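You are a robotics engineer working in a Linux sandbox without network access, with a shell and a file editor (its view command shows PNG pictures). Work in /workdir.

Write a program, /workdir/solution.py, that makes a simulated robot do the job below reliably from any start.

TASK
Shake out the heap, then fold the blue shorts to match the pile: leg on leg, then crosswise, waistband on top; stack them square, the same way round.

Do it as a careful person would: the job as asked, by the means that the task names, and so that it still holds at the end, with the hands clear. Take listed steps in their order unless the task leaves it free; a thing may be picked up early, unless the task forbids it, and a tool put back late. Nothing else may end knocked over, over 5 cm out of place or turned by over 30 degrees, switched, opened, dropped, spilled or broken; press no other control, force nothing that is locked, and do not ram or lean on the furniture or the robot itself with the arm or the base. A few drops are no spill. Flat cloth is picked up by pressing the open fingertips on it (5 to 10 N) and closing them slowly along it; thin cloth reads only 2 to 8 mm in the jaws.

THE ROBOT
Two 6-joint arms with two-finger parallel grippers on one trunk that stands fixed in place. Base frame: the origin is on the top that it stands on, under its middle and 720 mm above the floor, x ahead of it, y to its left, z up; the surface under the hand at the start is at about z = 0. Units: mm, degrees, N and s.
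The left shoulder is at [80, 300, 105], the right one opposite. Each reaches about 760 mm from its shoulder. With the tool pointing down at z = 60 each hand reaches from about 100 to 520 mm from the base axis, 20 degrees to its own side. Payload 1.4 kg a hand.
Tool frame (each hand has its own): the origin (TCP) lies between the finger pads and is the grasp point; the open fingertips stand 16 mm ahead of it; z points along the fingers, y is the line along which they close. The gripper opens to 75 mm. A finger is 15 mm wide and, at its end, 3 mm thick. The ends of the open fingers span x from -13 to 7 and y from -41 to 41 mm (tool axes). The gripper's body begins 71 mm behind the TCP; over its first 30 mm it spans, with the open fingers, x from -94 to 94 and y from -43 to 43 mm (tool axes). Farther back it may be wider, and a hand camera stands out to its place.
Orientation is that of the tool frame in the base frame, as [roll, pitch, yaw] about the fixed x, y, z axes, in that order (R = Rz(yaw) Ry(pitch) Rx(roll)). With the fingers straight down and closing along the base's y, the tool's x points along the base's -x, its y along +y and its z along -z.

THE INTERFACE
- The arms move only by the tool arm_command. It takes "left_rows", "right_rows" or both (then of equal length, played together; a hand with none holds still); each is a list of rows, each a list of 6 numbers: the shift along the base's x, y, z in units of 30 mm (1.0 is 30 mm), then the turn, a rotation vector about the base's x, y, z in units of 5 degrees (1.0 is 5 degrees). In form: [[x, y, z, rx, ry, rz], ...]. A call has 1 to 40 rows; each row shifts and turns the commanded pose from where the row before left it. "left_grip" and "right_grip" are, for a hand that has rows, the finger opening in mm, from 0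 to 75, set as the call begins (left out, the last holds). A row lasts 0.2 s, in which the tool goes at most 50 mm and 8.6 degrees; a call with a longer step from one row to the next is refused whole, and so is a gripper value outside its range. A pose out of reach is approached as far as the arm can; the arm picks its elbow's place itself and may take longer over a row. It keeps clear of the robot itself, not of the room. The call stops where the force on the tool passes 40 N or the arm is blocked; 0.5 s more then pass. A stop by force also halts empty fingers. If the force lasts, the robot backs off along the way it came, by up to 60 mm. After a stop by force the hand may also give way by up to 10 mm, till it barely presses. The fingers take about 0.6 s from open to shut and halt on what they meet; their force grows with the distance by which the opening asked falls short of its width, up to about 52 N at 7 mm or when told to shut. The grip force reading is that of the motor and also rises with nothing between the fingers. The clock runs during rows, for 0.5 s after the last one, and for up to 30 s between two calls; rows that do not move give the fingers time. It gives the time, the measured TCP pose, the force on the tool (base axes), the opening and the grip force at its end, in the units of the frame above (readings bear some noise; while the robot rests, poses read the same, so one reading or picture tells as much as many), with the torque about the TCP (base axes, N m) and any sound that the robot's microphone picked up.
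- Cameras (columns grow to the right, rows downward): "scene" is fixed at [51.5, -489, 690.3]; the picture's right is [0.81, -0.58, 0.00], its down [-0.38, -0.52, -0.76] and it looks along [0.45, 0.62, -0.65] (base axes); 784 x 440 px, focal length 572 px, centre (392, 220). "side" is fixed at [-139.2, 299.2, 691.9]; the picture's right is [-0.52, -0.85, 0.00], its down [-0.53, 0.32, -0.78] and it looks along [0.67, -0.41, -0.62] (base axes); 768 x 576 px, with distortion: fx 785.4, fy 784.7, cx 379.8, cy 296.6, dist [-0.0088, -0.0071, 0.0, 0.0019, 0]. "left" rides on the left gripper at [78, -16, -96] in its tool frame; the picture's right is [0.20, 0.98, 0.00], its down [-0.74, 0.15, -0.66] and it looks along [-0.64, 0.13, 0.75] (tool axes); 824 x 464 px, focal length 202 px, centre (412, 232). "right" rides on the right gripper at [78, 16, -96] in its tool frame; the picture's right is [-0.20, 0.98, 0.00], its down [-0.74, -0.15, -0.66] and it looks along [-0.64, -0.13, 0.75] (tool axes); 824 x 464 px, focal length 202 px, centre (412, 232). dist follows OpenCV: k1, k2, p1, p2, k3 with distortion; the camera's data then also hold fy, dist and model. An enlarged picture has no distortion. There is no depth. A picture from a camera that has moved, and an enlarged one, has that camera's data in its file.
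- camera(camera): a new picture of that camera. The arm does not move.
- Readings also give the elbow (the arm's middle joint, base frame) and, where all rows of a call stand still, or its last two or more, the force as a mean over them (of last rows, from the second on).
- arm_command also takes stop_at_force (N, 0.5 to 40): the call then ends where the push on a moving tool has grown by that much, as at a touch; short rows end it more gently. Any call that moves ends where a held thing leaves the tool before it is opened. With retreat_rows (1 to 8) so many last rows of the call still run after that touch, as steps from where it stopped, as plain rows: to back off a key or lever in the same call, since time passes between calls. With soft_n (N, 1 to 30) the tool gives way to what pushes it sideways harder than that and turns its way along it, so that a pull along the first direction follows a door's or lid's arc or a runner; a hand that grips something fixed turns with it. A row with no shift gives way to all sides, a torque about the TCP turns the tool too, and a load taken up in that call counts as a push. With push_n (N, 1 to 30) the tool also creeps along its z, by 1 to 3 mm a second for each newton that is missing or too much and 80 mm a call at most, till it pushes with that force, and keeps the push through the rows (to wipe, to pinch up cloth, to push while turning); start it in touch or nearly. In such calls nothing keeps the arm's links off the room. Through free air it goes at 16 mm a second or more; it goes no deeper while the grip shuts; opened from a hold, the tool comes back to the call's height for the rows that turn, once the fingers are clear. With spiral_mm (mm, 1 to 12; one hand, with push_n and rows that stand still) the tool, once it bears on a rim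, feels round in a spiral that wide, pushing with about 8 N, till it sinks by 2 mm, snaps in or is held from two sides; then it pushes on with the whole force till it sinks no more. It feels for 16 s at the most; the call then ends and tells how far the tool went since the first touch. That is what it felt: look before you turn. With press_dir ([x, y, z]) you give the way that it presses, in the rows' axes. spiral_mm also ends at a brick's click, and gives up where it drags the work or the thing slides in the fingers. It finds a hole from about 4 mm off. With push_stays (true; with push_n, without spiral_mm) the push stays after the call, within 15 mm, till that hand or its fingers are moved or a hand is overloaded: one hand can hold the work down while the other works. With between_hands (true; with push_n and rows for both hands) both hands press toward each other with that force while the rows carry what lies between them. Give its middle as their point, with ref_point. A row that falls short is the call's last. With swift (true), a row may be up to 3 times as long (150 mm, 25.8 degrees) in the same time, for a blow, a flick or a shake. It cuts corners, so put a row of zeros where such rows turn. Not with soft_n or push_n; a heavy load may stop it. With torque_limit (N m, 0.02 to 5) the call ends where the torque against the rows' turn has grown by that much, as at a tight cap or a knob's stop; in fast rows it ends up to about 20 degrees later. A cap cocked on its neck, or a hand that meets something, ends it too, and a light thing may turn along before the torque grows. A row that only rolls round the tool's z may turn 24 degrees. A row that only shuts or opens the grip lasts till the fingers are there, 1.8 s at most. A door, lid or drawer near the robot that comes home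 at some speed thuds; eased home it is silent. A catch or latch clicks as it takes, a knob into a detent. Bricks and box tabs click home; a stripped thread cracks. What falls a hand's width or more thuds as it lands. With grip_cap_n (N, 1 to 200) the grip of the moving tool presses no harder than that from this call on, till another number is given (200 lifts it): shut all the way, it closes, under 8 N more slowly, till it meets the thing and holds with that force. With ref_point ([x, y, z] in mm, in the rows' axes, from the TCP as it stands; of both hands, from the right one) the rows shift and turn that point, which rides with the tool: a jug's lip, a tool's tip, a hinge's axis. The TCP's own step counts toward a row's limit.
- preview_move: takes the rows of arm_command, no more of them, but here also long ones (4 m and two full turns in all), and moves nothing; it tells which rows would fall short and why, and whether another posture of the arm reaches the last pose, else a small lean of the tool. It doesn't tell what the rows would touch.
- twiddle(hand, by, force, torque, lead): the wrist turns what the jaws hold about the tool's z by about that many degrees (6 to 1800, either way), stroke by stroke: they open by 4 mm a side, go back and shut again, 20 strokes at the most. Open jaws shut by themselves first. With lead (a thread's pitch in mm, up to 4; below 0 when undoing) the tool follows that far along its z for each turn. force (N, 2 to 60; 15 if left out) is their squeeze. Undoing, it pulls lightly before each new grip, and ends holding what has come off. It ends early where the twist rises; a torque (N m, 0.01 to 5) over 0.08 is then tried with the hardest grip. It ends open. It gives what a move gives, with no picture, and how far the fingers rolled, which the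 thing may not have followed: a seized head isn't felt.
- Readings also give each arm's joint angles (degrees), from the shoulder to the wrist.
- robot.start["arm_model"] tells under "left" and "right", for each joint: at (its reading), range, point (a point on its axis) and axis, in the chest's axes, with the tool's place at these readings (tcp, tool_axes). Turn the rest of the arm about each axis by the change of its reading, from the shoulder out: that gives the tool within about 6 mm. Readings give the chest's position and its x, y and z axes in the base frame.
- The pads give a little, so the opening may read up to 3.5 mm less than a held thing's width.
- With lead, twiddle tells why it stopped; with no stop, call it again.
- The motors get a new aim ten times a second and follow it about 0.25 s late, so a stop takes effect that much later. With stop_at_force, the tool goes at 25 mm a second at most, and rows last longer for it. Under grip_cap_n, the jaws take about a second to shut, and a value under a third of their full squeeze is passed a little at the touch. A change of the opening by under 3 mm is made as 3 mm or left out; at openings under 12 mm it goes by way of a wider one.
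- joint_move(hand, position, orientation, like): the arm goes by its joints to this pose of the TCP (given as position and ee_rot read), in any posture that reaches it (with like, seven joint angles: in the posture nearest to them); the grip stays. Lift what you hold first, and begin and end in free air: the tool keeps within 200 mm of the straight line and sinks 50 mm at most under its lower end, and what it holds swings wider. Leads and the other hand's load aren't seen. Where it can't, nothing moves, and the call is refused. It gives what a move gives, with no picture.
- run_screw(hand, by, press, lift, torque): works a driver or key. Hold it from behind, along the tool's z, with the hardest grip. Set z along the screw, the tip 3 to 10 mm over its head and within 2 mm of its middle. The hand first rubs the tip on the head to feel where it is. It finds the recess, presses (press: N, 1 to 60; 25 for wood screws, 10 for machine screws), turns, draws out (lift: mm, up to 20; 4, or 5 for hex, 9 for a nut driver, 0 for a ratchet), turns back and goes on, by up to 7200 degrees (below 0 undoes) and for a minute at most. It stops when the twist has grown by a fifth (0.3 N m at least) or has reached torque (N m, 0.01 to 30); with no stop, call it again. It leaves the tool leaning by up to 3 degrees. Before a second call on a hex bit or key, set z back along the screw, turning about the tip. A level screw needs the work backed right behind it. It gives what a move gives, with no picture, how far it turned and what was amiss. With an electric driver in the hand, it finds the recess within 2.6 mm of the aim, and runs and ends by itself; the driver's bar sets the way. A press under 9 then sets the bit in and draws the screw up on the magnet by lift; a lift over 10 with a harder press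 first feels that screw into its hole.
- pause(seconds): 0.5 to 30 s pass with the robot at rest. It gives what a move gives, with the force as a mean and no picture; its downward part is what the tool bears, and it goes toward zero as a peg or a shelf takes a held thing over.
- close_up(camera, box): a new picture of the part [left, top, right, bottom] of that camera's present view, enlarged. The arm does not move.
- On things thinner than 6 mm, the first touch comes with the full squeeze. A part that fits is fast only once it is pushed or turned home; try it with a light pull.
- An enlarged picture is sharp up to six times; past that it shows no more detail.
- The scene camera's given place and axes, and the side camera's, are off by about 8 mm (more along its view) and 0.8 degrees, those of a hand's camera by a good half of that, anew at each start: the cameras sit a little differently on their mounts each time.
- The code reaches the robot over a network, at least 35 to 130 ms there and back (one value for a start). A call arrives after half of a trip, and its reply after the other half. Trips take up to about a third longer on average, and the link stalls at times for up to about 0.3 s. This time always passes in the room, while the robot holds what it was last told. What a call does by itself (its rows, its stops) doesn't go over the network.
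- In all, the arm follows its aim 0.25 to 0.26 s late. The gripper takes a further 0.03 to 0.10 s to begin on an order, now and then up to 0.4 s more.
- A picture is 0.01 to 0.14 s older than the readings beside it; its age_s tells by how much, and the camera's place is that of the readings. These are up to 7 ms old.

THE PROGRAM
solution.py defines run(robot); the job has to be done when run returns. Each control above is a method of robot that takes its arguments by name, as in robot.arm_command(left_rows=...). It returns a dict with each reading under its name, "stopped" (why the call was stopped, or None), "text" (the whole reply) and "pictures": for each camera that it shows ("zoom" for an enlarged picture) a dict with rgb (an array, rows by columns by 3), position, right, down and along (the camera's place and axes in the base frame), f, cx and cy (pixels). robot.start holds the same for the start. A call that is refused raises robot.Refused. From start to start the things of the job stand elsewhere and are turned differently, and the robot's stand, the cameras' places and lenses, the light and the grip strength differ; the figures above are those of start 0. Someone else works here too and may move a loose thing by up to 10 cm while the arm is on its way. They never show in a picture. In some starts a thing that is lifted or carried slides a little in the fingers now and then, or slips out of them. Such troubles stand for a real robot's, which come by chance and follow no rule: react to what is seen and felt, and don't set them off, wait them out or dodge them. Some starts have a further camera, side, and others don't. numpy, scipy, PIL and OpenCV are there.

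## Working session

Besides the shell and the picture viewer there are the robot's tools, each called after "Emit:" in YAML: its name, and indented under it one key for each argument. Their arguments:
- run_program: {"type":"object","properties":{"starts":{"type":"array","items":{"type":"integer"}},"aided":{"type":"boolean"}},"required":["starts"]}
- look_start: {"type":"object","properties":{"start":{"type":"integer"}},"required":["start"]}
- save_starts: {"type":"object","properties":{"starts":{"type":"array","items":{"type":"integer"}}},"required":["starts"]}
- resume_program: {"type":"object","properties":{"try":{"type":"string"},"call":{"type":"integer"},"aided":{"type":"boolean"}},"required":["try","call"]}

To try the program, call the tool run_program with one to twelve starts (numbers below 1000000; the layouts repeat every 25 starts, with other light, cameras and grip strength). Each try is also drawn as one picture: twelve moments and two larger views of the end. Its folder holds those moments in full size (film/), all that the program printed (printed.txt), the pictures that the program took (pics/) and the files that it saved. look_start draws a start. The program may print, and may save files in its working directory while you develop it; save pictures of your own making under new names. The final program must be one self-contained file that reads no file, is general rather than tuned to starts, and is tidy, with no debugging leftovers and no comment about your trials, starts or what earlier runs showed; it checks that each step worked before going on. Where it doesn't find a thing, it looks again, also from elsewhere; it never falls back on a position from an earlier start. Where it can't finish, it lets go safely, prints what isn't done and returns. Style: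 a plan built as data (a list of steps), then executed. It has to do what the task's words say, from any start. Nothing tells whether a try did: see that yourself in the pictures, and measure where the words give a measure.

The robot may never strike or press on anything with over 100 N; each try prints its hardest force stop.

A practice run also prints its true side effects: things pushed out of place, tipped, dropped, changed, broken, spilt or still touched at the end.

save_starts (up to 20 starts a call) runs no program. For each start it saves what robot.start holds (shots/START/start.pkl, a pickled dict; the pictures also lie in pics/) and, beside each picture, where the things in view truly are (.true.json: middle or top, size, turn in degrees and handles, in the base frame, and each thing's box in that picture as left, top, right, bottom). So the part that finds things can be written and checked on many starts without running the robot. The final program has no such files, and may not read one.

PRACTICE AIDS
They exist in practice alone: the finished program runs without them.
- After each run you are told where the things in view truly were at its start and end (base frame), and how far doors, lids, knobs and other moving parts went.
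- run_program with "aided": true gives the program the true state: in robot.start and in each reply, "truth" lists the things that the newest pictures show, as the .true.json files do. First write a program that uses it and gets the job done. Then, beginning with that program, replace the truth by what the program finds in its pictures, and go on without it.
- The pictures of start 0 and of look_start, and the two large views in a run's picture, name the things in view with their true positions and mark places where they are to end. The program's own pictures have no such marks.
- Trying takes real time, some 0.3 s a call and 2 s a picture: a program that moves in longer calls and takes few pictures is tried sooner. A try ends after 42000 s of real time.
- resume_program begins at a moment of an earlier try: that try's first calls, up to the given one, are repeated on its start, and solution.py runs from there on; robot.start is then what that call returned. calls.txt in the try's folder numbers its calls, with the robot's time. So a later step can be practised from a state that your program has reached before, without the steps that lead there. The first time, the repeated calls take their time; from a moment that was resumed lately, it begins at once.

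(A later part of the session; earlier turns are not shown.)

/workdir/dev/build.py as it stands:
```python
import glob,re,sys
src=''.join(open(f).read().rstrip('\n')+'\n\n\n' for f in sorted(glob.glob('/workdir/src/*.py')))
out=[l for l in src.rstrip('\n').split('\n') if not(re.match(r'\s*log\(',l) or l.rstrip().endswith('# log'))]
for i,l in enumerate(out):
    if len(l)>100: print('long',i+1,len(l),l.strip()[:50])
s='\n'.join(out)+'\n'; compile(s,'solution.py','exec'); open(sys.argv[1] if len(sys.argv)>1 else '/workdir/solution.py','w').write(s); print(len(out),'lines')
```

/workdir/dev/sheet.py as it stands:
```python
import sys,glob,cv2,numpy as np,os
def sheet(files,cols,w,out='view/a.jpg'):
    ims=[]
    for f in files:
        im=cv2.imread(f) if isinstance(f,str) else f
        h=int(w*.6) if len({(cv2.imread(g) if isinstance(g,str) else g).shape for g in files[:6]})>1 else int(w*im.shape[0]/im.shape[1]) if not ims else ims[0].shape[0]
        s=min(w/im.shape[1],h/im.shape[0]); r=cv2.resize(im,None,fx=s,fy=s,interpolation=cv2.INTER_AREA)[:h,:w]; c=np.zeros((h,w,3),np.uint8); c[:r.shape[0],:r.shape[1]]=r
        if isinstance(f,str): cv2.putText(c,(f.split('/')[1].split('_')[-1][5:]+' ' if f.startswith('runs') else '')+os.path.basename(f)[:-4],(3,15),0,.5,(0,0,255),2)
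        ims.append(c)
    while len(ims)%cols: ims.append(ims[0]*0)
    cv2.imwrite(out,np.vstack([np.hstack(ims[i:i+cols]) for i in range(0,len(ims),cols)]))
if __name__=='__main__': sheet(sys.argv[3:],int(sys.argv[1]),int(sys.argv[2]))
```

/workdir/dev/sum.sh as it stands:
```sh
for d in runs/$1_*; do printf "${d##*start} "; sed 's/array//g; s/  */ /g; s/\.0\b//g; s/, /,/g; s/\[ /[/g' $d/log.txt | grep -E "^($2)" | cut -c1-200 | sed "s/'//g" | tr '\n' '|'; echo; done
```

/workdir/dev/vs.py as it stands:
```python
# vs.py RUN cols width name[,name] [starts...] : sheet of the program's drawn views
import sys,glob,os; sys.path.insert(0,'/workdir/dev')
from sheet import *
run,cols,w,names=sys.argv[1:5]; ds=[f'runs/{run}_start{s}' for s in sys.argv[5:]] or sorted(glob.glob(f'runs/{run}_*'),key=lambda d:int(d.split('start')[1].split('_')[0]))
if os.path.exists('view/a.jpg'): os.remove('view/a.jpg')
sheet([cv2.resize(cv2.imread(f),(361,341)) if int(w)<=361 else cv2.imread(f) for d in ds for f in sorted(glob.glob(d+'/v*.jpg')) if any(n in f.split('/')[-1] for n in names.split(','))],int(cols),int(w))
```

```bash
cd /workdir; cat src/h_job.py
```

```text
# ---------------------------------------------------------------------------- the job

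FOLD = (266.0, 257.0)  # from the waistband's edge to the crosswise pinches: outside, and inside
SHORT = WAIST - 62     # with less between the hands than this, an end of the waistband is loose
# Ways, as (x, z), to lay hanging shorts down: stretched out, or with a pleat to keep the hems near.
STRETCHED = [(330, 190), (250, 70), (190, 14)]
PLEATED = [(360, 335), (275, 320), (285, 280), (380, 195), (255, 105), (180, 62), (178, 14)]


class Job:
    """The steps of the job. Each ends with a look at the shorts, to see that it worked."""

    def __init__(self, robot):
        self.arms = Arms(robot)
        self.eyes = Eyes(robot, self.arms)
        self.hands = Hands(self.arms, self.eyes)
        self.pile = self.pile_view = None  # the frame of the pile's top shorts, and a view of them
        self.desk = self.grid = None       # the frame and the cells of the place beside the pile
        self.barred = self.view = None     # the cells that the pile covers; the shorts as last seen
        self.waist_near = False            # whether they lie with their waistband toward the robot
        self.taut = WAIST                  # their span between the hands when they last hung
        self.loose = 0                     # the hand beyond which some waistband then hung
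        self.join = 0.0                    # how far to the left their legs should meet
        self.fold = None                   # where their fold was held, in the pile's frame

    def find_pile(self, pictures):
        grid = Grid((250, -100), (500, 700), 3.0)
        shorts = self.view is not None and grown(filled(grid, self.view.outline), 5)
        view = View(grid, pictures, 40, shorts)
        pile, overlap = fit(view, FOLDED)
        log("pile", pile, overlap)
        if overlap < 0.8:
            raise Trouble("the pile is not in view")
        self.pile, self.pile_view = pile, view
        self.arms.planner.bumps[2:] = [(pile.place(MIDDLE), 180, 45)]

    def survey(self):
        pictures = self.eyes.survey()
        self.find_pile(pictures)
        self.desk = Frame(np.array([0, np.clip(self.pile.place(MIDDLE)[1] + 410, -40, 175)]), 0)
        self.grid = Grid(self.desk.place([400, 0]), (340, 360), 2.0)
        self.barred = grown(filled(self.grid, self.pile.place(FOLDED)), 14)
        self.see(pictures[-2:])

    def see(self, pictures):
        line = View(self.grid, pictures, barred=self.barred).outline
        box = np.array([at(point, z) for point in line[::5] for z in (0, 40)])
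        self.view = View(self.grid, [self.eyes.enlarged(p, box) for p in pictures],
                         barred=self.barred)

    def look(self):
        try:
            self.see(self.eyes.look(LOOKS[0]))
        except Trouble:
            self.see(self.eyes.look(LOOKS[1]))

    def hang(self, span, shakes):
        """Holds the shorts up, draws them taut and shakes them; gives the span that it took."""
        hands, y = self.hands, self.desk.origin[1]
        hands.carry([hands.both([330, self.arms.tips()[:, 1].mean(), 300],
                                (hands.span() + span) / 2), hands.both([400, y, 560], span)], 60)
        while hands.span() > span - 25 and span < 560:
            span += 40
            hands.carry([hands.both([400, y, 560], span)])
        hands.shake(hands.both([400, y, 560], span), shakes, (50, 0, -90))
        self.taut = hands.span()
        log("span", round(span), round(self.taut))
        return span

    def lay(self, way, aslant=0):
        """Lays the hanging shorts along a way, moving to the right by twice aslant as they land."""
        y = self.desk.origin[1]
        self.hands.carry([
            self.hands.both([x, y + aslant * np.interp(z, (14, 190, 470), (-1, 1, 0)), z],
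                            self.taut + 12) for x, z in [(620, 470), (480, 380), *way]], 45)

    def lay_end_out(self):
        """Lays the shorts down so that the waistband's loose end trails out to the side."""
        side = 1 - 2 * self.loose
        self.lay(STRETCHED, 45 * side)
        self.hands.carry([moved({self.loose: self.arms.aim(self.loose)}, [0, -60 * side, 0])])
        self.hands.release()
        self.waist_near = True
        self.look()

    def lay_down(self):
        """Lays down what a hand still holds, with the held place toward the robot."""
        hands, tips = self.hands, self.arms.tips()
        hands.held = {h: place for h, place in hands.held.items() if self.arms.width(h) > 0.8}
        if any(tips[h, 2] > 90 for h in hands.held):
            self.waist_near = False
            y = self.desk.origin[1] + sum(120 * (2 * h - 1) for h in hands.held)
            span = hands.span() if len(hands.held) == 2 else 300
            hands.twist = {0: -130, 1: -50}
            top = hands.both([380, y, 620], span)
            hands.carry([hands.both(at(tips.mean(0), max(300, tips[0, 2])), span), top], 50)
            hands.shake(top, 2, (50, 0, -90))
            way = [(600, 500), (480, 400), *PLEATED[:4], (230, 50), (195, 14)]
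            hands.carry([hands.both([x, y, z], span) for x, z in way], 45)
        hands.release()

    def let_go(self, troubles):
        """Frees the hands, as gently as it can; tells whether it could."""
        for way in (self.lay_down, self.hands.release, self.hands.release):
            try:
                way()
                return True
            except troubles as trouble:
                print(f"Could not put the shorts down: {trouble}.")
        return False

    def look_again(self):
        if self.view is not None and not np.allclose(self.arms.q, LOOKS[0]):
            self.look()

    def make_room(self):
        """Draws a heap that lies against the left arm's foot away from it."""
        corner, (pleat, _) = heap_holds(self.view)
        if norm(pleat - BASES[0, :2]) < 150:
            self.hands.pinch(self.view, {1: from_outside(*corner, 18, 50)}, lift=12)
            self.hands.carry([moved({1: self.arms.aim(1)}, [70, -100, 0])], 30)
            self.hands.release()
            self.look()

    def shake_out(self):
        hands = self.hands
        corner, (pleat, forth) = heap_holds(self.view)
        self.draw("heap", [corner[0], pleat])  # log
        hands.pinch(self.view, {0: from_outside(pleat, forth, 12, 38)}, lift=9)
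        aside = self.arms.aim(0).point + at(40 * along(heading(forth) - 50), 0)
        hands.carry([{0: replace(self.arms.aim(0), point=aside, lean=(0, -0.4))}], 30)
        hands.pinch(self.view, {1: from_outside(*corner, 18, 50)})
        # The pleat is held double: turned like this, its loose end points away from the shorts.
        hands.twist = {0: -135, 1: np.clip(wrap(self.arms.aim(1).yaw), -60, 60) - 90}
        self.hang(290, 3)
        self.loose = 0
        self.lay_end_out()

    def beside_loose_end(self, tips):
        """Where to hold the waistband so that a covered or bunched end falls open, if it is so."""
        end, other = tips[self.loose], tips[1 - self.loose]
        width, way = norm(end - other), unit(end - other)
        seams = self.view.outline[waistband(self.view)]
        if len(seams) > 30 and norm(seams - end).min() > 60:
            return seams[norm(seams - other - 150 * way).argmin()]
        if width < self.taut + 25:
            return end - way * min(110, WAIST - width, width - 130)
        return None

    def spread(self):
        hands, beside = self.hands, None
        if self.waist_near:
            tips = waist_corners(self.view, self.desk)
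            beside = self.beside_loose_end(tips) if self.taut < SHORT else None
            if beside is not None:
                tips[self.loose] = beside
            ends = [(tip, -90) for tip in tips]
        else:
            ends = waistband_ends(self.view, hands.last)
        self.draw("first", [e[0] for e in ends])  # log
        hands.pinch(self.view, {h: Pinch(Frame(tip, way).place([8 - 16 * h, 10]), way, 40)
                                for h, (tip, way) in enumerate(ends)})
        span = self.hang(hands.span() + 70, 3)
        if self.taut < SHORT:
            if beside is None:
                self.loose = int(self.arms.width(1) > self.arms.width(0))
            self.lay_end_out()
            raise Trouble("the hands held only a part of the waistband")
        self.lay(STRETCHED)
        self.peek()  # log
        self.hang(span, 2)
        self.lay(PLEATED)
        hands.release()
        self.waist_near, self.join = self.taut < WAIST + 15, 0.0
        self.look()
        if not self.waist_near:
            raise Trouble("the hands did not hold the waistband")
        log("legs", np.round(leg_widths(self.view, self.desk, self.join)))
        if min(leg_widths(self.view, self.desk, self.join)) < 165:
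            raise Trouble("a leg lies doubled over")

    def pair_legs(self):
        """Lays the legs' inner corners so close together that one pinch takes both."""
        for most in (25, 27, 32, 40):
            left, right = self.desk.place(inner_hem_corners(self.view, self.desk, self.join))
            log("hems", left, right)
            if abs(left - right)[0] < 20 and norm(left - right) < most:
                return
            self.join = self.desk.local(right)[1]
            self.draw("pair", [left, right])  # log
            self.hands.pinch(self.view, {0: Pinch(left + [-16, 22], -75, 40)}, lift=20)
            self.hands.carry([moved({0: self.arms.aim(0)}, at(right - left + [0, 9], -8))])
            self.arms.settle([0], 4, 1)
            self.hands.release(30)
            self.look()
        raise Trouble("the legs do not stay side by side")

    def fold_lengthwise(self):
        hands = self.hands
        middle = waist_middle(self.view, *waist_corners(self.view, self.desk))
        left, right = self.desk.place(inner_hem_corners(self.view, self.desk, self.join))
        self.draw("MI", [middle, left, right])  # log
        hands.pinch(self.view, {
            0: Pinch(middle + [52, 0], 0, 60, 120, least=3.5),
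            1: Pinch((left + right) / 2 - [24, 0], heading(left - right + [0, 60]) - 90, 75, 70,
                     least=2.85)})
        self.waist_near = False
        tips, y, span = self.arms.tips(), self.desk.origin[1] + 25, 400
        top = hands.both([390, y, 390], span)
        hands.carry([hands.both([370, tips[:, 1].mean(), 200], hands.span() + 50,
                                heading(tips[0] - tips[1]) % 360 - 25),
                     hands.both([380, y, 330], span - 35, 120), top], 50)
        hands.shake(top, 2, (30, 0, -60))
        log("span", round(hands.span()))
        span = min(span, hands.span() + 12)
        # The table is known to reach as far out as the line of the pile's far side.
        depth = (FOLDED[1, 0] - self.pile.local(self.desk.origin)[0]) / along(self.pile.angle)[0]
        lane = Frame(self.desk.place([np.clip(depth - 235, 215, 250), -25]), 12)
        hands.carry([hands.both(at(lane.place([x, 0]), z), span, 102, (0.8, 0.1))
                     for x, z in [(390, 300), (390, 150), (90, 100), (0, 14)]], 45)
        hands.release(25, [(-35, -7, 8)] * 2)
        self.look()
        self.draw("half")  # log
        log("overlap", fit(self.view, HALVED, [-78])[1])
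        if fit(self.view, HALVED, [-78])[1] < 0.855:
            raise Trouble("the legs do not lie on each other")

    def check_pile(self):
        if bared(self.eyes.take(1), self.pile_view, self.pile.place(MIDDLE)) > 400:
            self.find_pile(self.eyes.look(LOOKS[2]) + self.eyes.look(LOOKS[1]))

    def fold_onto_pile(self):
        hands, pile = self.hands, self.pile
        shorts, overlap = fit(self.view, HALVED, [-78])
        cloth = shorts.local(self.view.points)
        outer, inner = (cloth[abs(cloth[:, 0] - x) < 10, 1] for x in FOLD)
        ends = shorts.place(np.c_[FOLD, [outer.max() - 32, inner.min() + 38]])
        log("halved", round(shorts.angle), round(overlap, 2), cloth.min(0), cloth.max(0))
        # The fingers on the waistband's side stand still, so that its layers stay together.
        hands.pinch(self.view, {h: Pinch(ends[h], shorts.angle + 80, 75, roll, least=3.0,
                                         drift=-40 * along(shorts.angle - 10), either_way=False)
                                for h, roll in enumerate((-106, -144))})
        grips = shorts.local(np.array([hands.held[0], hands.held[1]]))
        length, span = grips[:, 0].mean() - 4, norm(grips[0] - grips[1]) - 5
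        side, angle = 39 + span / 2, 45 + heading(grips[0] - grips[1]) / 2
        log("grips", grips.round().tolist(), round(span), round(hands.span()))

        taut = span + 48  # slack between the hands would let the hems curl inward

        def over_pile(ahead, z, span=taut, lean=1.8):
            aims = hands.both(at(pile.place([ahead, side]), z), span, pile.angle + angle)
            aims[0].lean = lean * along(pile.angle + 28)
            return aims

        first = next(s for s in range(10, 200, 5)
                     if norm(pile.place([s - 15, grips[1, 1]]) - BASES[1, :2]) > 132)
        between = self.desk.place([300, -240])
        hands.carry([hands.both(at(ends.mean(0), 110), taut, shorts.angle + angle),
                     hands.both(at(ends.mean(0), 340), taut, shorts.angle + angle + 10),
                     hands.both(at(between, length + 115), taut, pile.angle + 70),
                     over_pile(first + 10, length + 95)], 45)
        self.peek()  # log
        log("span", round(hands.span()), self.arms.q[0].round(), (self.arms.body(self.arms.q)[1][0] @ [-95, 0, 29]).round())
        way = [(first, length + 50), (first + 5, length - 10), (first + 75, length - 40),
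               (length - 30, 105, taut, 0.3), (length, 66, span, 0)]
        hands.carry([over_pile(*stop) for stop in way], 30)
        self.arms.settle((0, 1), 3, 2)
        log("placed", first, pile.local(self.arms.tips()).round().tolist(), self.arms.tips()[:, 2].round())
        self.view, self.fold = None, pile.local(self.arms.tips())
        hands.release(30, [at(reach * along(pile.angle), 22) for reach in (0, 20)])

    def see_stack(self):
        """A view of the stack; and its near, right, far and left edge in the pile's frame."""
        grid = Grid(self.pile.place(MIDDLE), 230, 2.0, self.pile.angle)
        view = View(grid, self.eyes.look(LOOKS[1]) + self.eyes.look(LOOKS[2], [1]), 50)
        cloth = self.pile.local(view.points)
        self.note(view.pictures)  # log
        return view, np.r_[cloth.min(0), cloth.max(0)]

    def straighten_legs(self):
        """Tugs the legs' side, which curls as it hangs, till it just covers the pile's."""
        hands, spot = self.hands, np.array([120, self.fold[0, 1] + 20])
        for _ in range(3):
            view, edges = self.see_stack()
            lack = FOLDED[:, 1].max() + 13 - edges[3]
            log("lack", round(lack))
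            if abs(lack) < 6:
                return
            hands.pinch(view, {1: Pinch(self.pile.place(spot), self.pile.angle + 90, 30)}, lift=12)
            spot = spot + [0, lack]
            hands.carry([{1: replace(self.arms.aim(1), point=at(self.pile.place(spot), 56))}], 15)
            self.arms.settle([1], 2, 2)
            log("tugged", (self.pile.local(self.arms.tips()[1]) - spot).round(), self.arms.tips()[1, 2].round())
            hands.release(30)

    def smooth(self):
        """Pats down what is left standing up: the waistband's end, and both ends of the fold."""
        for place in ([22, self.fold[0, 1] - 65], *(self.fold + [8, 0])):
            self.hands.pat(self.pile.place(place), 50)

    def check_stack(self):
        edges = self.see_stack()[1]
        off = edges - np.r_[FOLDED.min(0), FOLDED.max(0)]
        log("edges", edges.round(), off.round())
        if abs(off).max() > 25:
            raise Trouble(f"an edge of the shorts lies {abs(off).max():.0f} mm from the pile's")


# ---------------------------------------------------------------------------- the plan

@dataclass
class Step:
    name: str
    action: object
    back: int = 0   # how far to go back if it fails twice, or after taking the cloth up
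    tries: int = 4


PLAN = [
    Step("find the pile and the heap", Job.survey, tries=2),
    Step("make room round the heap", Job.make_room, back=-1),
    Step("shake out the heap", Job.shake_out, back=-1),
    Step("spread the shorts by their waistband", Job.spread, tries=6),
    Step("lay the legs side by side", Job.pair_legs, back=1, tries=3),
    Step("fold leg on leg", Job.fold_lengthwise, back=2, tries=3),
    Step("see where the pile is", Job.check_pile, tries=2),
    Step("fold crosswise onto the pile", Job.fold_onto_pile, back=4, tries=3),
    Step("lay the legs' side on the pile's", Job.straighten_legs, back=-1),
    Step("smooth the shorts", Job.smooth, back=-1),
    Step("have the stack square", Job.check_stack, tries=1),
]
TIME_LIMIT = 700  # s


def run(robot):
    carry_out(Job(robot), PLAN, (Trouble, robot.Refused))


def carry_out(job, plan, troubles):
    index, failed, failures = 0, False, [0] * len(plan)
    while index < len(plan):
        step, lifts = plan[index], job.hands.lifts
        try:
            if failed:
                job.look_again()
            step.action(job)
            index, failed = index + 1, False
        except troubles as trouble:
            print(f"Could not {step.name}: {trouble}.")
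            log("TROUBLE", step.name, trouble)
            failed, failures[index] = True, failures[index] + 1
            spent = failures[index] >= step.tries or job.arms.reading["time_s"] > TIME_LIMIT
            if not job.let_go(troubles) or spent:
                print("Not done: " + "; ".join(step.name for step in plan[index:]) + ".")
                return
            if job.hands.lifts > lifts or failures[index] > 1:
                index -= step.back
    print("The shorts lie folded on the pile.")
```

```bash
cd /workdir; cat solution.py; ls runs | tail -2; python3 dev/build.py /tmp/built.py; df -h /workdir | tail -1
```

```text
import sys; sys.path.insert(0,'/workdir/dev')
from exp import *
def run(robot):
    carry_out(Exp(robot),PLAN,(Trouble,robot.Refused))
036_start363
036_start388
1381 lines
/dev/vda        252G  2.8G   79G   4% /
```

Emit:
run_program:
  starts: [362,364,365,366,367,368,369,370,371,373,374,338]
  aided: true

```text
start 362: the program ran to its end; ended at 332 s after 196 calls; force stops 1, the hardest at 52 N; side effects: none; picture: runs/037_start362/film.png
truly, at the start (base frame, mm): blue shorts middle [421.0, 96.0, 34.0], its own corners (two of the hem, then the upper outer ends) [[467.0, 92.0, 1.0], [442.0, 219.0, 1.0], [338.0, 205.0, 5.0], [332.0, 55.0, 2.0]], the middle of its top edge [391.0, 168.0, 1.0], 18% lying open; folded shorts middle [447.0, -342.0, 34.0], turned 94.0 degrees; folded shorts middle [465.0, -340.0, 18.0], turned 91.0 degrees; clothes board middle [451.0, -345.0, 5.0], turned 92.0 degrees
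truly, at the end (base frame, mm): blue shorts middle [458.0, -356.0, 54.0], its own corners (two of the hem, then the upper outer ends) [[375.0, -211.0, 56.0], [438.0, -212.0, 44.0], [308.0, -308.0, 63.0], [350.0, -317.0, 44.0]], the middle of its top edge [314.0, -470.0, 48.0], 29% lying open; folded shorts middle [447.0, -342.0, 34.0], turned 94.0 degrees; folded shorts middle [466.0, -340.0, 18.0], turned 91.0 degrees; clothes board middle [451.0, -345.0, 5.0], turned 92.0 degrees; table gas stove middle [80.0, -720.0, 50.0], turned -90.0 degrees; clay pot middle [450.0, -780.0, 43.0], turned 90.0 degrees
Could not fold leg on leg: the arms were stopped (stopped in row 6 (right hand): the force on the tool passed its limit at 52 N (the readings are from after the stop); the commanded pose is now the measured one).
The shorts lie folded on the pile.

start 364: the program ran to its end; ended at 303 s after 191 calls; force stops 0; side effects: none; picture: runs/037_start364/film.png
truly, at the start (base frame, mm): blue shorts middle [396.0, 134.0, 34.0], its own corners (two of the hem, then the upper outer ends) [[442.0, 141.0, 1.0], [385.0, 258.0, 1.0], [289.0, 218.0, 5.0], [320.0, 72.0, 2.0]], the middle of its top edge [348.0, 196.0, 1.0], 18% lying open; folded shorts middle [346.0, -314.0, 34.0], turned 92.0 degrees; folded shorts middle [365.0, -311.0, 18.0], turned 89.0 degrees; clothes board middle [350.0, -318.0, 5.0], turned 90.0 degrees
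truly, at the end (base frame, mm): blue shorts middle [356.0, -332.0, 53.0], its own corners (two of the hem, then the upper outer ends) [[287.0, -178.0, 53.0], [339.0, -192.0, 44.0], [205.0, -277.0, 47.0], [239.0, -326.0, 44.0]], the middle of its top edge [207.0, -444.0, 56.0], 29% lying open; folded shorts middle [346.0, -314.0, 34.0], turned 92.0 degrees; folded shorts middle [365.0, -311.0, 18.0], turned 89.0 degrees; clothes board middle [350.0, -318.0, 5.0], turned 90.0 degrees; clay pot middle [350.0, -780.0, 43.0], turned 90.0 degrees
The shorts lie folded on the pile.

start 365: the program ran to its end; ended at 312 s after 198 calls; force stops 0; side effects: none; picture: runs/037_start365/film.png
truly, at the start (base frame, mm): blue shorts middle [388.0, 185.0, 34.0], its own corners (two of the hem, then the upper outer ends) [[435.0, 182.0, 1.0], [406.0, 309.0, 1.0], [304.0, 292.0, 5.0], [300.0, 142.0, 2.0]], the middle of its top edge [357.0, 257.0, 1.0], 18% lying open; folded shorts middle [334.0, -343.0, 34.0], turned 92.0 degrees; folded shorts middle [354.0, -340.0, 18.0], turned 89.0 degrees; clothes board middle [339.0, -347.0, 5.0], turned 90.0 degrees
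truly, at the end (base frame, mm): blue shorts middle [350.0, -354.0, 53.0], its own corners (two of the hem, then the upper outer ends) [[282.0, -204.0, 48.0], [325.0, -218.0, 44.0], [203.0, -307.0, 67.0], [239.0, -345.0, 43.0]], the middle of its top edge [201.0, -470.0, 52.0], 29% lying open; folded shorts middle [335.0, -343.0, 34.0], turned 92.0 degrees; folded shorts middle [354.0, -340.0, 18.0], turned 89.0 degrees; clothes board middle [339.0, -347.0, 5.0], turned 90.0 degrees; clay pot middle [350.0, -780.0, 43.0], turned 90.0 degrees
The shorts lie folded on the pile.

start 366: the program ran to its end; ended at 237 s after 132 calls; force stops 0; side effects: none; picture: runs/037_start366/film.png
truly, at the start (base frame, mm): blue shorts middle [384.0, 216.0, 34.0], its own corners (two of the hem, then the upper outer ends) [[428.0, 201.0, 1.0], [433.0, 331.0, 1.0], [329.0, 340.0, 5.0], [288.0, 196.0, 2.0]], the middle of its top edge [371.0, 293.0, 1.0], 18% lying open; folded shorts middle [394.0, -256.0, 34.0], turned 95.0 degrees; folded shorts middle [413.0, -255.0, 18.0], turned 92.0 degrees; clothes board middle [399.0, -259.0, 5.0], turned 93.0 degrees; clay pot middle [400.0, -730.0, 43.0], turned 90.0 degrees
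truly, at the end (base frame, mm): blue shorts middle [403.0, -277.0, 54.0], its own corners (two of the hem, then the upper outer ends) [[312.0, -113.0, 53.0], [345.0, -149.0, 44.0], [267.0, -261.0, 49.0], [297.0, -234.0, 46.0]], the middle of its top edge [272.0, -404.0, 44.0], 29% lying open; clay pot middle [400.0, -730.0, 43.0], turned 90.0 degrees; table gas stove middle [30.0, -670.0, 50.0], turned -90.0 degrees; folded shorts middle [394.0, -256.0, 34.0], turned 95.0 degrees; folded shorts middle [413.0, -255.0, 18.0], turned 92.0 degrees
truly, parts that move: table gas stove cartridge cover turns from 0 (shut) to 110 (open) degrees: -0 at the start, -0 to -0 on the way, -0 at the end
The shorts lie folded on the pile.

start 367: the program ran to its end; ended at 382 s after 222 calls; force stops 0; side effects: none; picture: runs/037_start367/film.png
truly, at the start (base frame, mm): blue shorts middle [395.0, 225.0, 34.0], its own corners (two of the hem, then the upper outer ends) [[438.0, 207.0, 1.0], [449.0, 337.0, 1.0], [346.0, 352.0, 5.0], [298.0, 210.0, 2.0]], the middle of its top edge [386.0, 302.0, 1.0], 18% lying open; folded shorts middle [387.0, -245.0, 34.0], turned 88.0 degrees; folded shorts middle [408.0, -246.0, 18.0], turned 85.0 degrees; clothes board middle [391.0, -248.0, 5.0], turned 87.0 degrees; clay pot middle [400.0, -730.0, 43.0], turned 90.0 degrees
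truly, at the end (base frame, mm): blue shorts middle [391.0, -259.0, 52.0], its own corners (two of the hem, then the upper outer ends) [[302.0, -102.0, 40.0], [359.0, -105.0, 43.0], [253.0, -221.0, 57.0], [274.0, -213.0, 45.0]], the middle of its top edge [246.0, -375.0, 45.0], 31% lying open; clay pot middle [400.0, -730.0, 43.0], turned 90.0 degrees; table gas stove middle [30.0, -670.0, 50.0], turned -90.0 degrees; folded shorts middle [388.0, -245.0, 34.0], turned 88.0 degrees; folded shorts middle [408.0, -246.0, 18.0], turned 85.0 degrees
truly, parts that move: table gas stove cartridge cover turns from 0 (shut) to 110 (open) degrees: -0 at the start, -0 to -0 on the way, -0 at the end
Could not spread the shorts by their waistband: a leg lies doubled over.
Could not spread the shorts by their waistband: a leg lies doubled over.
The shorts lie folded on the pile.

start 368: the program ran to its end; ended at 274 s after 155 calls; force stops 0; side effects: none; picture: runs/037_start368/film.png
truly, at the start (base frame, mm): blue shorts middle [425.0, 208.0, 34.0], its own corners (two of the hem, then the upper outer ends) [[471.0, 199.0, 1.0], [456.0, 328.0, 1.0], [352.0, 322.0, 5.0], [333.0, 174.0, 2.0]], the middle of its top edge [401.0, 282.0, 1.0], 18% lying open; folded shorts middle [349.0, -272.0, 34.0], turned 94.0 degrees; folded shorts middle [368.0, -271.0, 18.0], turned 91.0 degrees; clothes board middle [353.0, -276.0, 5.0], turned 93.0 degrees; clay pot middle [350.0, -680.0, 43.0], turned 90.0 degrees
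truly, at the end (base frame, mm): blue shorts middle [358.0, -291.0, 53.0], its own corners (two of the hem, then the upper outer ends) [[280.0, -150.0, 43.0], [346.0, -207.0, 43.0], [234.0, -251.0, 73.0], [241.0, -245.0, 43.0]], the middle of its top edge [208.0, -410.0, 45.0], 29% lying open; clay pot middle [350.0, -680.0, 43.0], turned 90.0 degrees; folded shorts middle [349.0, -272.0, 34.0], turned 94.0 degrees; folded shorts middle [368.0, -271.0, 18.0], turned 91.0 degrees; table gas stove middle [-20.0, -620.0, 50.0], turned -90.0 degrees; clothes board middle [354.0, -276.0, 5.0], turned 93.0 degrees; table gas stove cartridge cover middle [-28.0, -740.0, 92.0], turned to -0.0 degrees (shut 0.0, open 110.0)
truly, parts that move: table gas stove cartridge cover turns from 0 (shut) to 110 (open) degrees: -0 at the start, -0 to -0 on the way, -0 at the end
Could not spread the shorts by their waistband: a leg lies doubled over.
The shorts lie folded on the pile.

start 369: the program ran to its end; ended at 281 s after 168 calls; force stops 0; side effects: none; picture: runs/037_start369/film.png
truly, at the start (base frame, mm): blue shorts middle [337.0, 128.0, 34.0], its own corners (two of the hem, then the upper outer ends) [[374.0, 100.0, 1.0], [417.0, 223.0, 1.0], [321.0, 263.0, 5.0], [239.0, 137.0, 2.0]], the middle of its top edge [347.0, 205.0, 1.0], 18% lying open; folded shorts middle [338.0, -340.0, 34.0], turned 87.0 degrees; folded shorts middle [358.0, -343.0, 18.0], turned 84.0 degrees; clothes board middle [341.0, -344.0, 5.0], turned 86.0 degrees
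truly, at the end (base frame, mm): blue shorts middle [351.0, -358.0, 52.0], its own corners (two of the hem, then the upper outer ends) [[287.0, -196.0, 56.0], [344.0, -217.0, 44.0], [210.0, -313.0, 72.0], [218.0, -279.0, 64.0]], the middle of its top edge [187.0, -453.0, 44.0], 30% lying open; folded shorts middle [338.0, -340.0, 34.0], turned 87.0 degrees; folded shorts middle [358.0, -343.0, 18.0], turned 84.0 degrees; clothes board middle [341.0, -344.0, 5.0], turned 86.0 degrees; clay pot middle [350.0, -780.0, 43.0], turned 90.0 degrees
Could not spread the shorts by their waistband: the right hand holds no cloth.
The shorts lie folded on the pile.

start 370: the program ran to its end; ended at 302 s after 190 calls; force stops 0; side effects: none; picture: runs/037_start370/film.png
truly, at the start (base frame, mm): blue shorts middle [472.0, 200.0, 34.0], its own corners (two of the hem, then the upper outer ends) [[517.0, 189.0, 1.0], [510.0, 319.0, 1.0], [406.0, 319.0, 5.0], [378.0, 172.0, 2.0]], the middle of its top edge [452.0, 276.0, 1.0], 18% lying open; folded shorts middle [394.0, -249.0, 34.0], turned 89.0 degrees; folded shorts middle [414.0, -249.0, 18.0], turned 87.0 degrees; clothes board middle [398.0, -253.0, 5.0], turned 88.0 degrees; clay pot middle [400.0, -730.0, 43.0], turned 90.0 degrees
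truly, at the end (base frame, mm): blue shorts middle [396.0, -264.0, 53.0], its own corners (two of the hem, then the upper outer ends) [[316.0, -115.0, 53.0], [357.0, -124.0, 44.0], [268.0, -213.0, 55.0], [295.0, -253.0, 43.0]], the middle of its top edge [253.0, -368.0, 64.0], 29% lying open; clay pot middle [400.0, -730.0, 43.0], turned 90.0 degrees; table gas stove middle [30.0, -670.0, 50.0], turned -90.0 degrees; folded shorts middle [394.0, -249.0, 34.0], turned 89.0 degrees; folded shorts middle [414.0, -249.0, 18.0], turned 87.0 degrees; table gas stove cartridge cover middle [22.0, -790.0, 92.0], turned to -0.0 degrees (shut 0.0, open 110.0)
truly, parts that move: table gas stove cartridge cover turns from 0 (shut) to 110 (open) degrees: -0 at the start, -0 to -0 on the way, -0 at the end
The shorts lie folded on the pile.

start 371: the program ran to its end; ended at 321 s after 191 calls; force stops 0; side effects: none; picture: runs/037_start371/film.png
truly, at the start (base frame, mm): blue shorts middle [369.0, 210.0, 34.0], its own corners (two of the hem, then the upper outer ends) [[415.0, 201.0, 1.0], [402.0, 331.0, 1.0], [298.0, 327.0, 5.0], [276.0, 178.0, 2.0]], the middle of its top edge [346.0, 285.0, 1.0], 18% lying open; folded shorts middle [300.0, -274.0, 34.0], turned 91.0 degrees; folded shorts middle [319.0, -271.0, 18.0], turned 89.0 degrees; clothes board middle [304.0, -278.0, 5.0], turned 90.0 degrees
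truly, at the end (base frame, mm): blue shorts middle [311.0, -284.0, 56.0], its own corners (two of the hem, then the upper outer ends) [[235.0, -160.0, 46.0], [292.0, -172.0, 44.0], [152.0, -263.0, 71.0], [230.0, -246.0, 44.0]], the middle of its top edge [208.0, -355.0, 56.0], 27% lying open; clay pot middle [300.0, -730.0, 43.0], turned 90.0 degrees; folded shorts middle [300.0, -274.0, 34.0], turned 91.0 degrees; folded shorts middle [319.0, -271.0, 18.0], turned 89.0 degrees; clothes board middle [304.0, -278.0, 5.0], turned 90.0 degrees
The shorts lie folded on the pile.

start 373: the program ran to its end; ended at 369 s after 239 calls; force stops 0; side effects: none; picture: runs/037_start373/film.png
truly, at the start (base frame, mm): blue shorts middle [423.0, 211.0, 34.0], its own corners (two of the hem, then the upper outer ends) [[469.0, 217.0, 1.0], [414.0, 335.0, 1.0], [318.0, 297.0, 5.0], [347.0, 150.0, 2.0]], the middle of its top edge [377.0, 274.0, 1.0], 18% lying open; folded shorts middle [439.0, -284.0, 34.0], turned 90.0 degrees; folded shorts middle [459.0, -283.0, 18.0], turned 87.0 degrees; clothes board middle [443.0, -288.0, 5.0], turned 89.0 degrees; clay pot middle [450.0, -680.0, 43.0], turned 90.0 degrees; table gas stove middle [80.0, -620.0, 50.0], turned -90.0 degrees
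truly, at the end (base frame, mm): blue shorts middle [448.0, -295.0, 56.0], its own corners (two of the hem, then the upper outer ends) [[358.0, -187.0, 55.0], [444.0, -150.0, 44.0], [290.0, -251.0, 47.0], [338.0, -280.0, 45.0]], the middle of its top edge [303.0, -285.0, 51.0], 30% lying open; table gas stove middle [80.0, -620.0, 50.0], turned -90.0 degrees; clay pot middle [450.0, -680.0, 43.0], turned 90.0 degrees; table gas stove cartridge cover middle [72.0, -740.0, 92.0], turned to -0.0 degrees (shut 0.0, open 110.0); folded shorts middle [439.0, -285.0, 34.0], turned 90.0 degrees; folded shorts middle [459.0, -283.0, 18.0], turned 87.0 degrees; clothes board middle [443.0, -288.0, 5.0], turned 89.0 degrees
truly, parts that move: table gas stove cartridge cover turns from 0 (shut) to 110 (open) degrees: -0 at the start, -0 to -0 on the way, -0 at the end
Could not lay the legs' side on the pile's: the jaws did not catch all of the cloth.
The shorts lie folded on the pile.

start 374: the program ran to its end; ended at 241 s after 149 calls; force stops 0; side effects: none; picture: runs/037_start374/film.png
truly, at the start (base frame, mm): blue shorts middle [443.0, 165.0, 34.0], its own corners (two of the hem, then the upper outer ends) [[488.0, 154.0, 1.0], [481.0, 284.0, 1.0], [377.0, 284.0, 5.0], [349.0, 137.0, 2.0]], the middle of its top edge [424.0, 241.0, 1.0], 18% lying open; folded shorts middle [383.0, -287.0, 34.0], turned 90.0 degrees; folded shorts middle [403.0, -286.0, 18.0], turned 87.0 degrees; clothes board middle [387.0, -291.0, 5.0], turned 89.0 degrees; clay pot middle [400.0, -730.0, 43.0], turned 90.0 degrees
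truly, at the end (base frame, mm): blue shorts middle [395.0, -302.0, 52.0], its own corners (two of the hem, then the upper outer ends) [[334.0, -143.0, 51.0], [364.0, -156.0, 43.0], [256.0, -237.0, 63.0], [269.0, -247.0, 58.0]], the middle of its top edge [242.0, -400.0, 61.0], 29% lying open; clay pot middle [400.0, -730.0, 43.0], turned 90.0 degrees; folded shorts middle [383.0, -287.0, 34.0], turned 90.0 degrees; folded shorts middle [403.0, -286.0, 18.0], turned 87.0 degrees; table gas stove middle [30.0, -670.0, 50.0], turned -90.0 degrees; clothes board middle [387.0, -291.0, 5.0], turned 89.0 degrees
truly, parts that move: table gas stove cartridge cover turns from 0 (shut) to 110 (open) degrees: -0 at the start, -0 to -0 on the way, -0 at the end
The shorts lie folded on the pile.

start 338: the program ran to its end; ended at 330 s after 188 calls; force stops 0; side effects: none; picture: runs/037_start338/film.png
truly, at the start (base frame, mm): blue shorts middle [255.0, 246.0, 34.0], its own corners (two of the hem, then the upper outer ends) [[297.0, 265.0, 1.0], [210.0, 362.0, 1.0], [129.0, 297.0, 5.0], [199.0, 165.0, 2.0]], the middle of its top edge [192.0, 292.0, 1.0], 18% lying open; folded shorts middle [510.0, -101.0, 34.0], turned 138.0 degrees; folded shorts middle [522.0, -87.0, 18.0], turned 136.0 degrees; clothes board middle [515.0, -100.0, 5.0], turned 137.0 degrees; table gas stove middle [566.0, -665.0, 50.0], turned -45.0 degrees
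truly, at the end (base frame, mm): blue shorts middle [398.0, 222.0, -29.0], its own corners (two of the hem, then the upper outer ends) [[629.0, 97.0, -136.0], [395.0, 332.0, -266.0], [188.0, 295.0, 6.0], [296.0, 44.0, 4.0]], the middle of its top edge [285.0, 156.0, 1.0], 45% lying open; folded shorts middle [510.0, -101.0, 34.0], turned 138.0 degrees; folded shorts middle [522.0, -87.0, 18.0], turned 136.0 degrees
truly, parts that move: table gas stove knob turns from 0 (shut) to 150 (open) degrees: 0 at the start, 0 to 0 on the way, 0 at the end
Could not spread the shorts by their waistband: the hands held only a part of the waistband.
Could not spread the shorts by their waistband: the hands held only a part of the waistband.
Could not spread the shorts by their waistband: the hands held only a part of the waistband.
Could not spread the shorts by their waistband: the hands held only a part of the waistband.
Could not spread the shorts by their waistband: the hands held only a part of the waistband.
Could not spread the shorts by their waistband: the hands held only a part of the waistband.
Not done: spread the shorts by their waistband; lay the legs side by side; fold leg on leg; see where the pile is; fold crosswise onto the pile; lay the legs' side on the pile's; smooth the shorts; have the stack square.
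```

```bash
cd /workdir; sh dev/sum.sh 037 "span|legs|overlap|placed|lack|tugged|end|edges|TROUBLE" | cut -c1-900; python3 dev/vs.py 037 8 240 end
```

```text
338 span 290 237|span 195 167|TROUBLE spread the shorts by their waistband the hands held only a part of the waistband|span 290 256|TROUBLE spread the shorts by their waistband the hands held only a part of the waistband|span 205 161|TROUBLE spread the shorts by their waistband the hands held only a part of the waistband|span 325 290|TROUBLE spread the shorts by their waistband the hands held only a part of the waistband|span 257 233|TROUBLE spread the shorts by their waistband the hands held only a part of the waistband|span 200 154|TROUBLE spread the shorts by their waistband the hands held only a part of the waistband|
362 span 290 249|span 390 353|span 390 354|legs [245. 251.]|TROUBLE fold leg on leg the arms were stopped (stopped in row 6 (right hand): the force on the tool passed its limit at 52 N (the readings are from after the stop); the commanded pose is now the measu|span 370|overlap 0.9294612851760073|span 193 [-73. 39. 30. 54. -42. -115.] [65. 74. -11.]|placed 10 [[240,213],[230,40]] [72. 67.]|end [[75,275,56],[136,275,44],[11,186,81],[40,176,43],[-6,27,48]] quad [[280,248],[75,275],[-8,17],[256,9]] 96 pile [-1. 6.] -1 [447,-342]|lack 8|tugged [1. -0.] 54|end [[74,273,56],[136,275,44],[8,185,80],[40,176,43],[-6,27,48]] quad [[74,273],[-8,17],[256,10],[280,249]] 92 pile [-1. 6.] -1 [447,-342]|lack 10|tugged [1. -1.] 55|end [[74,279,54],[136,275,44],[8,186,79],[40,176,43],[-6,27,48]] quad [[74,279],[-8,17],[255,10],[280,249]] 91 pile [-1. 6.] -1 [447,-342]|lack 8|tugged [1. -0.] 54|end [[73,281
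364 span 290 241|span 395 353|span 395 354|legs [231. 211.]|span 378|overlap 0.9255836080057086|span 194 [-75. 32. 30. 73. -23. -113.] [79. 56. -23.]|placed 10 [[236,217],[227,39]] [72. 66.]|end [[91,279,54],[133,266,44],[-4,183,54],[29,137,44],[-9,17,56]] quad [[270,254],[91,284],[-4,4],[249,2]] 88 pile [4. 1.] -1 [346,-314]|lack 6|tugged [-0. -0.] 57|end [[86,277,55],[133,266,44],[-4,185,53],[29,137,44],[-8,19,56]] quad [[274,254],[86,277],[-4,7],[248,2]] 88 pile [4. 1.] -1 [346,-314]|lack 10|tugged [-2. -1.] 55|end [[82,283,53],[133,267,44],[-5,187,53],[29,137,44],[-7,20,56]] quad [[82,283],[-4,8],[247,3],[274,255]] 90 pile [4. 1.] -1 [346,-314]|lack 4|end [[82,283,53],[133,267,44],[-4,187,47],[29,137,44],[-7,20,56]] quad [[82,283],[-4,8],[255,-1],[276,254]] 79 pile [4. 1.] -1 [346,-314]|edges [-12. -15. 282. 295.] [-12. -15. 14. 9.]|
365 span 290 246|span 377 346|span 377 349|legs [229. 202.]|span 367|overlap 0.9308891984642044|span 194 [-72. 34. 30. 69. -14. -114.] [80. 45. -38.]|placed 10 [[239,219],[228,39]] [73. 67.]|end [[96,279,44],[129,270,44],[11,180,90],[41,148,43],[-1,21,53]] quad [[96,294],[-2,13],[255,5],[285,260]] 94 pile [3. 4.] -1 [335,-343]|lack 6|tugged [1. -1.] 55|end [[88,280,48],[130,270,44],[10,182,89],[41,148,43],[-1,23,52]] quad [[86,292],[-3,14],[254,5],[286,262]] 92 pile [3. 4.] -1 [335,-343]|lack 6|tugged [2. -1.] 58|end [[88,286,48],[130,270,44],[10,182,88],[41,148,43],[-1,23,52]] quad [[89,298],[-3,14],[254,5],[286,263]] 92 pile [3. 4.] -1 [335,-343]|lack 2|end [[88,286,48],[130,270,44],[5,186,67],[40,146,43],[-2,23,52]] quad [[89,298],[-3,15],[257,2],[289,263]] 76 pile [3. 4.] -1 [335,-343]|edges [-6. -15. 288. 297.] [-6. -15. 20. 11.]|
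366 span 290 243|span 374 338|span 374 340|legs [232. 267.]|span 360|overlap 0.9019568690095847|span 216 [-75. 30. 32. 83. -46. -115.] [65. 74. 8.]|placed 10 [[237,236],[225,40]] [66. 67.]|end [[67,295,53],[97,256,44],[5,151,63],[42,175,47],[2,8,44]] quad [[264,264],[67,295],[2,-2],[251,1]] 88 pile [3. 2.] -1 [394,-256]|lack 2|end [[67,295,53],[97,256,44],[9,151,49],[41,175,46],[2,8,44]] quad [[266,263],[67,295],[2,-2],[250,-2]] 82 pile [3. 2.] -1 [394,-256]|edges [-8. -13. 270. 297.] [-8. -13. 2. 11.]|
367 span 290 257|span 374 349|span 374 353|legs [161. 271.]|TROUBLE spread the shorts by their waistband a leg lies doubled over|span 422 369|span 422 372|legs [160. 277.]|TROUBLE spread the shorts by their waistband a leg lies doubled over|span 428 368|span 428 371|legs [290. 282.]|span 361|overlap 0.9145979807403952|span 206 [-76. 24. 39. 81. -47. -115.] [64. 74. 14.]|placed 10 [[237,233],[225,40]] [59. 67.]|end [[46,283,46],[100,284,43],[2,164,69],[23,172,49],[-1,10,45]] quad [[46,283],[-1,1],[247,2],[266,254]] 86 pile [1. 2.] -1 [388,-245]|lack 6|tugged [-1. -2.] 57|end [[45,283,47],[100,284,43],[1,164,68],[23,172,48],[-1,10,45]] quad [[45,283],[-1,2],[247,2],[264,260]] 84 pile [1. 2.] -1 [388,-245]|lack 6|tugged [1. -2.] 55|end [[45,285,40],[102,284,43],[1,164,68],[23,172,48],[-1,10,45]] quad [[45,285],[-1,2],[247,2],[261,262]] 84 pile [1. 2.] -1 [388,-245]|lack 2|end [[45,285,40],[
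368 span 290 250|span 392 352|span 392 353|legs [157. 265.]|TROUBLE spread the shorts by their waistband a leg lies doubled over|span 400 352|span 400 355|legs [206. 250.]|span 366|overlap 0.9251745926172265|span 199 [-77. 23. 41. 75. -31. -115.] [79. 61. -5.]|placed 10 [[238,232],[224,39]] [63. 67.]|end [[76,272,44],[138,210,43],[25,172,83],[34,180,46],[-14,17,45]] quad [[266,254],[77,285],[-14,17],[255,-2]] 94 pile [5. -6.] -1 [349,-272]|lack 4|end [[76,272,43],[138,210,43],[23,174,73],[30,179,43],[-14,17,45]] quad [[270,257],[77,285],[-14,17],[259,-1]] 84 pile [5. -6.] -1 [349,-272]|edges [-16. -7. 274. 293.] [-16. -7. 6. 7.]|
369 span 290 236|span 388 343|TROUBLE spread the shorts by their waistband the right hand holds no cloth|span 402 346|span 402 346|legs [191. 257.]|span 368|overlap 0.9020065480242472|span 212 [-71. 32. 30. 74. -19. -115.] [80. 53. -26.]|placed 10 [[250,239],[238,39]] [69. 66.]|end [[78,286,56],[136,268,44],[13,164,77],[12,200,65],[-9,24,44]] quad [[78,286],[-9,14],[261,-1],[276,261]] 85 pile [3. -5.] -1 [338,-340]|lack -4|end [[78,286,56],[136,268,44],[7,165,72],[13,200,64],[-9,24,44]] quad [[78,286],[-9,14],[265,2],[279,262]] 77 pile [3. -5.] -1 [338,-340]|edges [-10. -3. 286. 303.] [-10. -3. 18. 17.]|
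370 span 290 243|span 348 328|span 388 342|legs [276. 252.]|span 364|overlap 0.9278444941990637|span 200 [-75. 29. 33. 83. -47. -115.] [66. 72. 18.]|placed 10 [[233,228],[224,40]] [69. 66.]|end [[66,268,52],[92,268,44],[13,164,70],[37,138,44],[3,10,66]] quad [[66,268],[8,-5],[250,-7],[257,259]] 88 pile [3. -4.] 0 [394,-249]|lack 14|tugged [-1. -2.] 57|end [[60,270,56],[93,268,44],[9,168,67],[37,137,43],[2,14,66]] quad [[60,270],[7,-1],[246,-3],[270,247]] 86 pile [3. -4.] 0 [394,-249]|lack 6|tugged [1. -2.] 57|end [[57,270,61],[93,268,44],[10,169,67],[37,138,43],[1,16,66]] quad [[57,270],[6,0],[245,-3],[271,247]] 86 pile [3. -4.] 0 [394,-249]|lack 8|tugged [1. -2.] 56|end [[56,278,53],[97,269,44],[9,179,55],[37,139,43],[-3,24,64]] quad [[56,278],[-3,14],[251,4],[274,248]] 76 pile [3. -4.] 0 [394,-249]|edges [-14. -1. 276. 299.] [-14. -1. 8. 13.]|
371 span 290 239|span 401 356|span 401 358|legs [168. 260.]|span 328|overlap 0.9033445945945946|span 186 [-77. 25. 34. 81. -19. -113.] [81. 53. -21.]|placed 20 [[237,217],[227,41]] [66. 65.]|end [[74,231,45],[130,247,44],[-7,136,78],[70,157,44],[46,46,55]] quad [[267,246],[84,259],[50,-25],[261,3]] 95 pile [5. 2.] 0 [300,-274]|lack 24|tugged [-1. -2.] 56|end [[74,246,45],[130,247,44],[-8,142,76],[69,162,43],[47,52,55]] quad [[265,254],[81,273],[53,-19],[255,5]] 96 pile [5. 2.] 0 [300,-274]|lack 16|tugged [-1. -2.] 56|end [[74,260,48],[130,247,44],[-9,154,76],[67,173,43],[46,63,55]] quad [[83,287],[51,-8],[246,9],[266,257]] 97 pile [5. 2.] 0 [300,-274]|lack 4|end [[73,260,46],[130,247,44],[-12,159,71],[66,174,44],[43,66,56]] quad [[271,255],[81,286],[48,-3],[254,7]] 98 pile [5. 2.] 0 [300,-274]|edges [-12. -11. 274. 293.] [-12. -11. 6. 7.]|
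373 span 290 248|span 390 344|span 390 347|legs [234. 219.]|span 369|overlap 0.8801407015352247|span 198 [-70. 34. 30. 71. -42. -114.] [60. 79. -3.]|placed 10 [[244,228],[231,41]] [64. 66.]|end [[47,236,57],[141,279,45],[-14,173,66],[32,145,49],[0,138,65]] quad [[47,236],[3,-8],[236,-13],[273,261]] 95 pile [2. 0.] -1 [439,-284]|lack 8|TROUBLE lay the legs side on the piles the jaws did not catch all of the cloth|end [[50,239,56],[141,279,44],[-14,173,66],[33,146,49],[0,139,65]] quad [[50,239],[3,-7],[236,-12],[272,265]] 94 pile [2. 1.] -1 [439,-285]|lack 10|tugged [0. -1.] 57|end [[64,238,65],[141,279,44],[-13,175,64],[34,147,48],[1,141,64]] quad [[9,201],[4,-7],[239,-7],[275,264]] 93 pile [2. 1.] -1 [439,-285]|lack 8|tugged [-1. -1.] 58|end [[59,238,56],[141,279,44],[-13,177,61],[34,148,48],[2,143,62]] quad [[9,203],[6,-5],[238,-4],[276,265]] 93 pile [2. 1.] -1 [439,-285]|lack 10|tugged
374 span 290 242|span 348 326|span 388 336|legs [171. 206.]|span 365|overlap 0.9264655585197346|span 202 [-74. 32. 30. 78. -39. -115.] [68. 72. -2.]|placed 10 [[246,224],[229,39]] [67. 66.]|end [[87,289,51],[117,276,43],[9,191,80],[20,185,66],[-5,32,60]] quad [[84,291],[-7,22],[247,2],[276,251]] 89 pile [3. 1.] -1 [383,-287]|lack 2|end [[87,289,51],[117,276,43],[9,195,63],[22,185,58],[-5,32,61]] quad [[84,291],[-7,22],[255,0],[284,246]] 75 pile [3. 1.] -1 [383,-287]|edges [-8. -9. 286. 297.] [-8. -9. 18. 11.]|
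```

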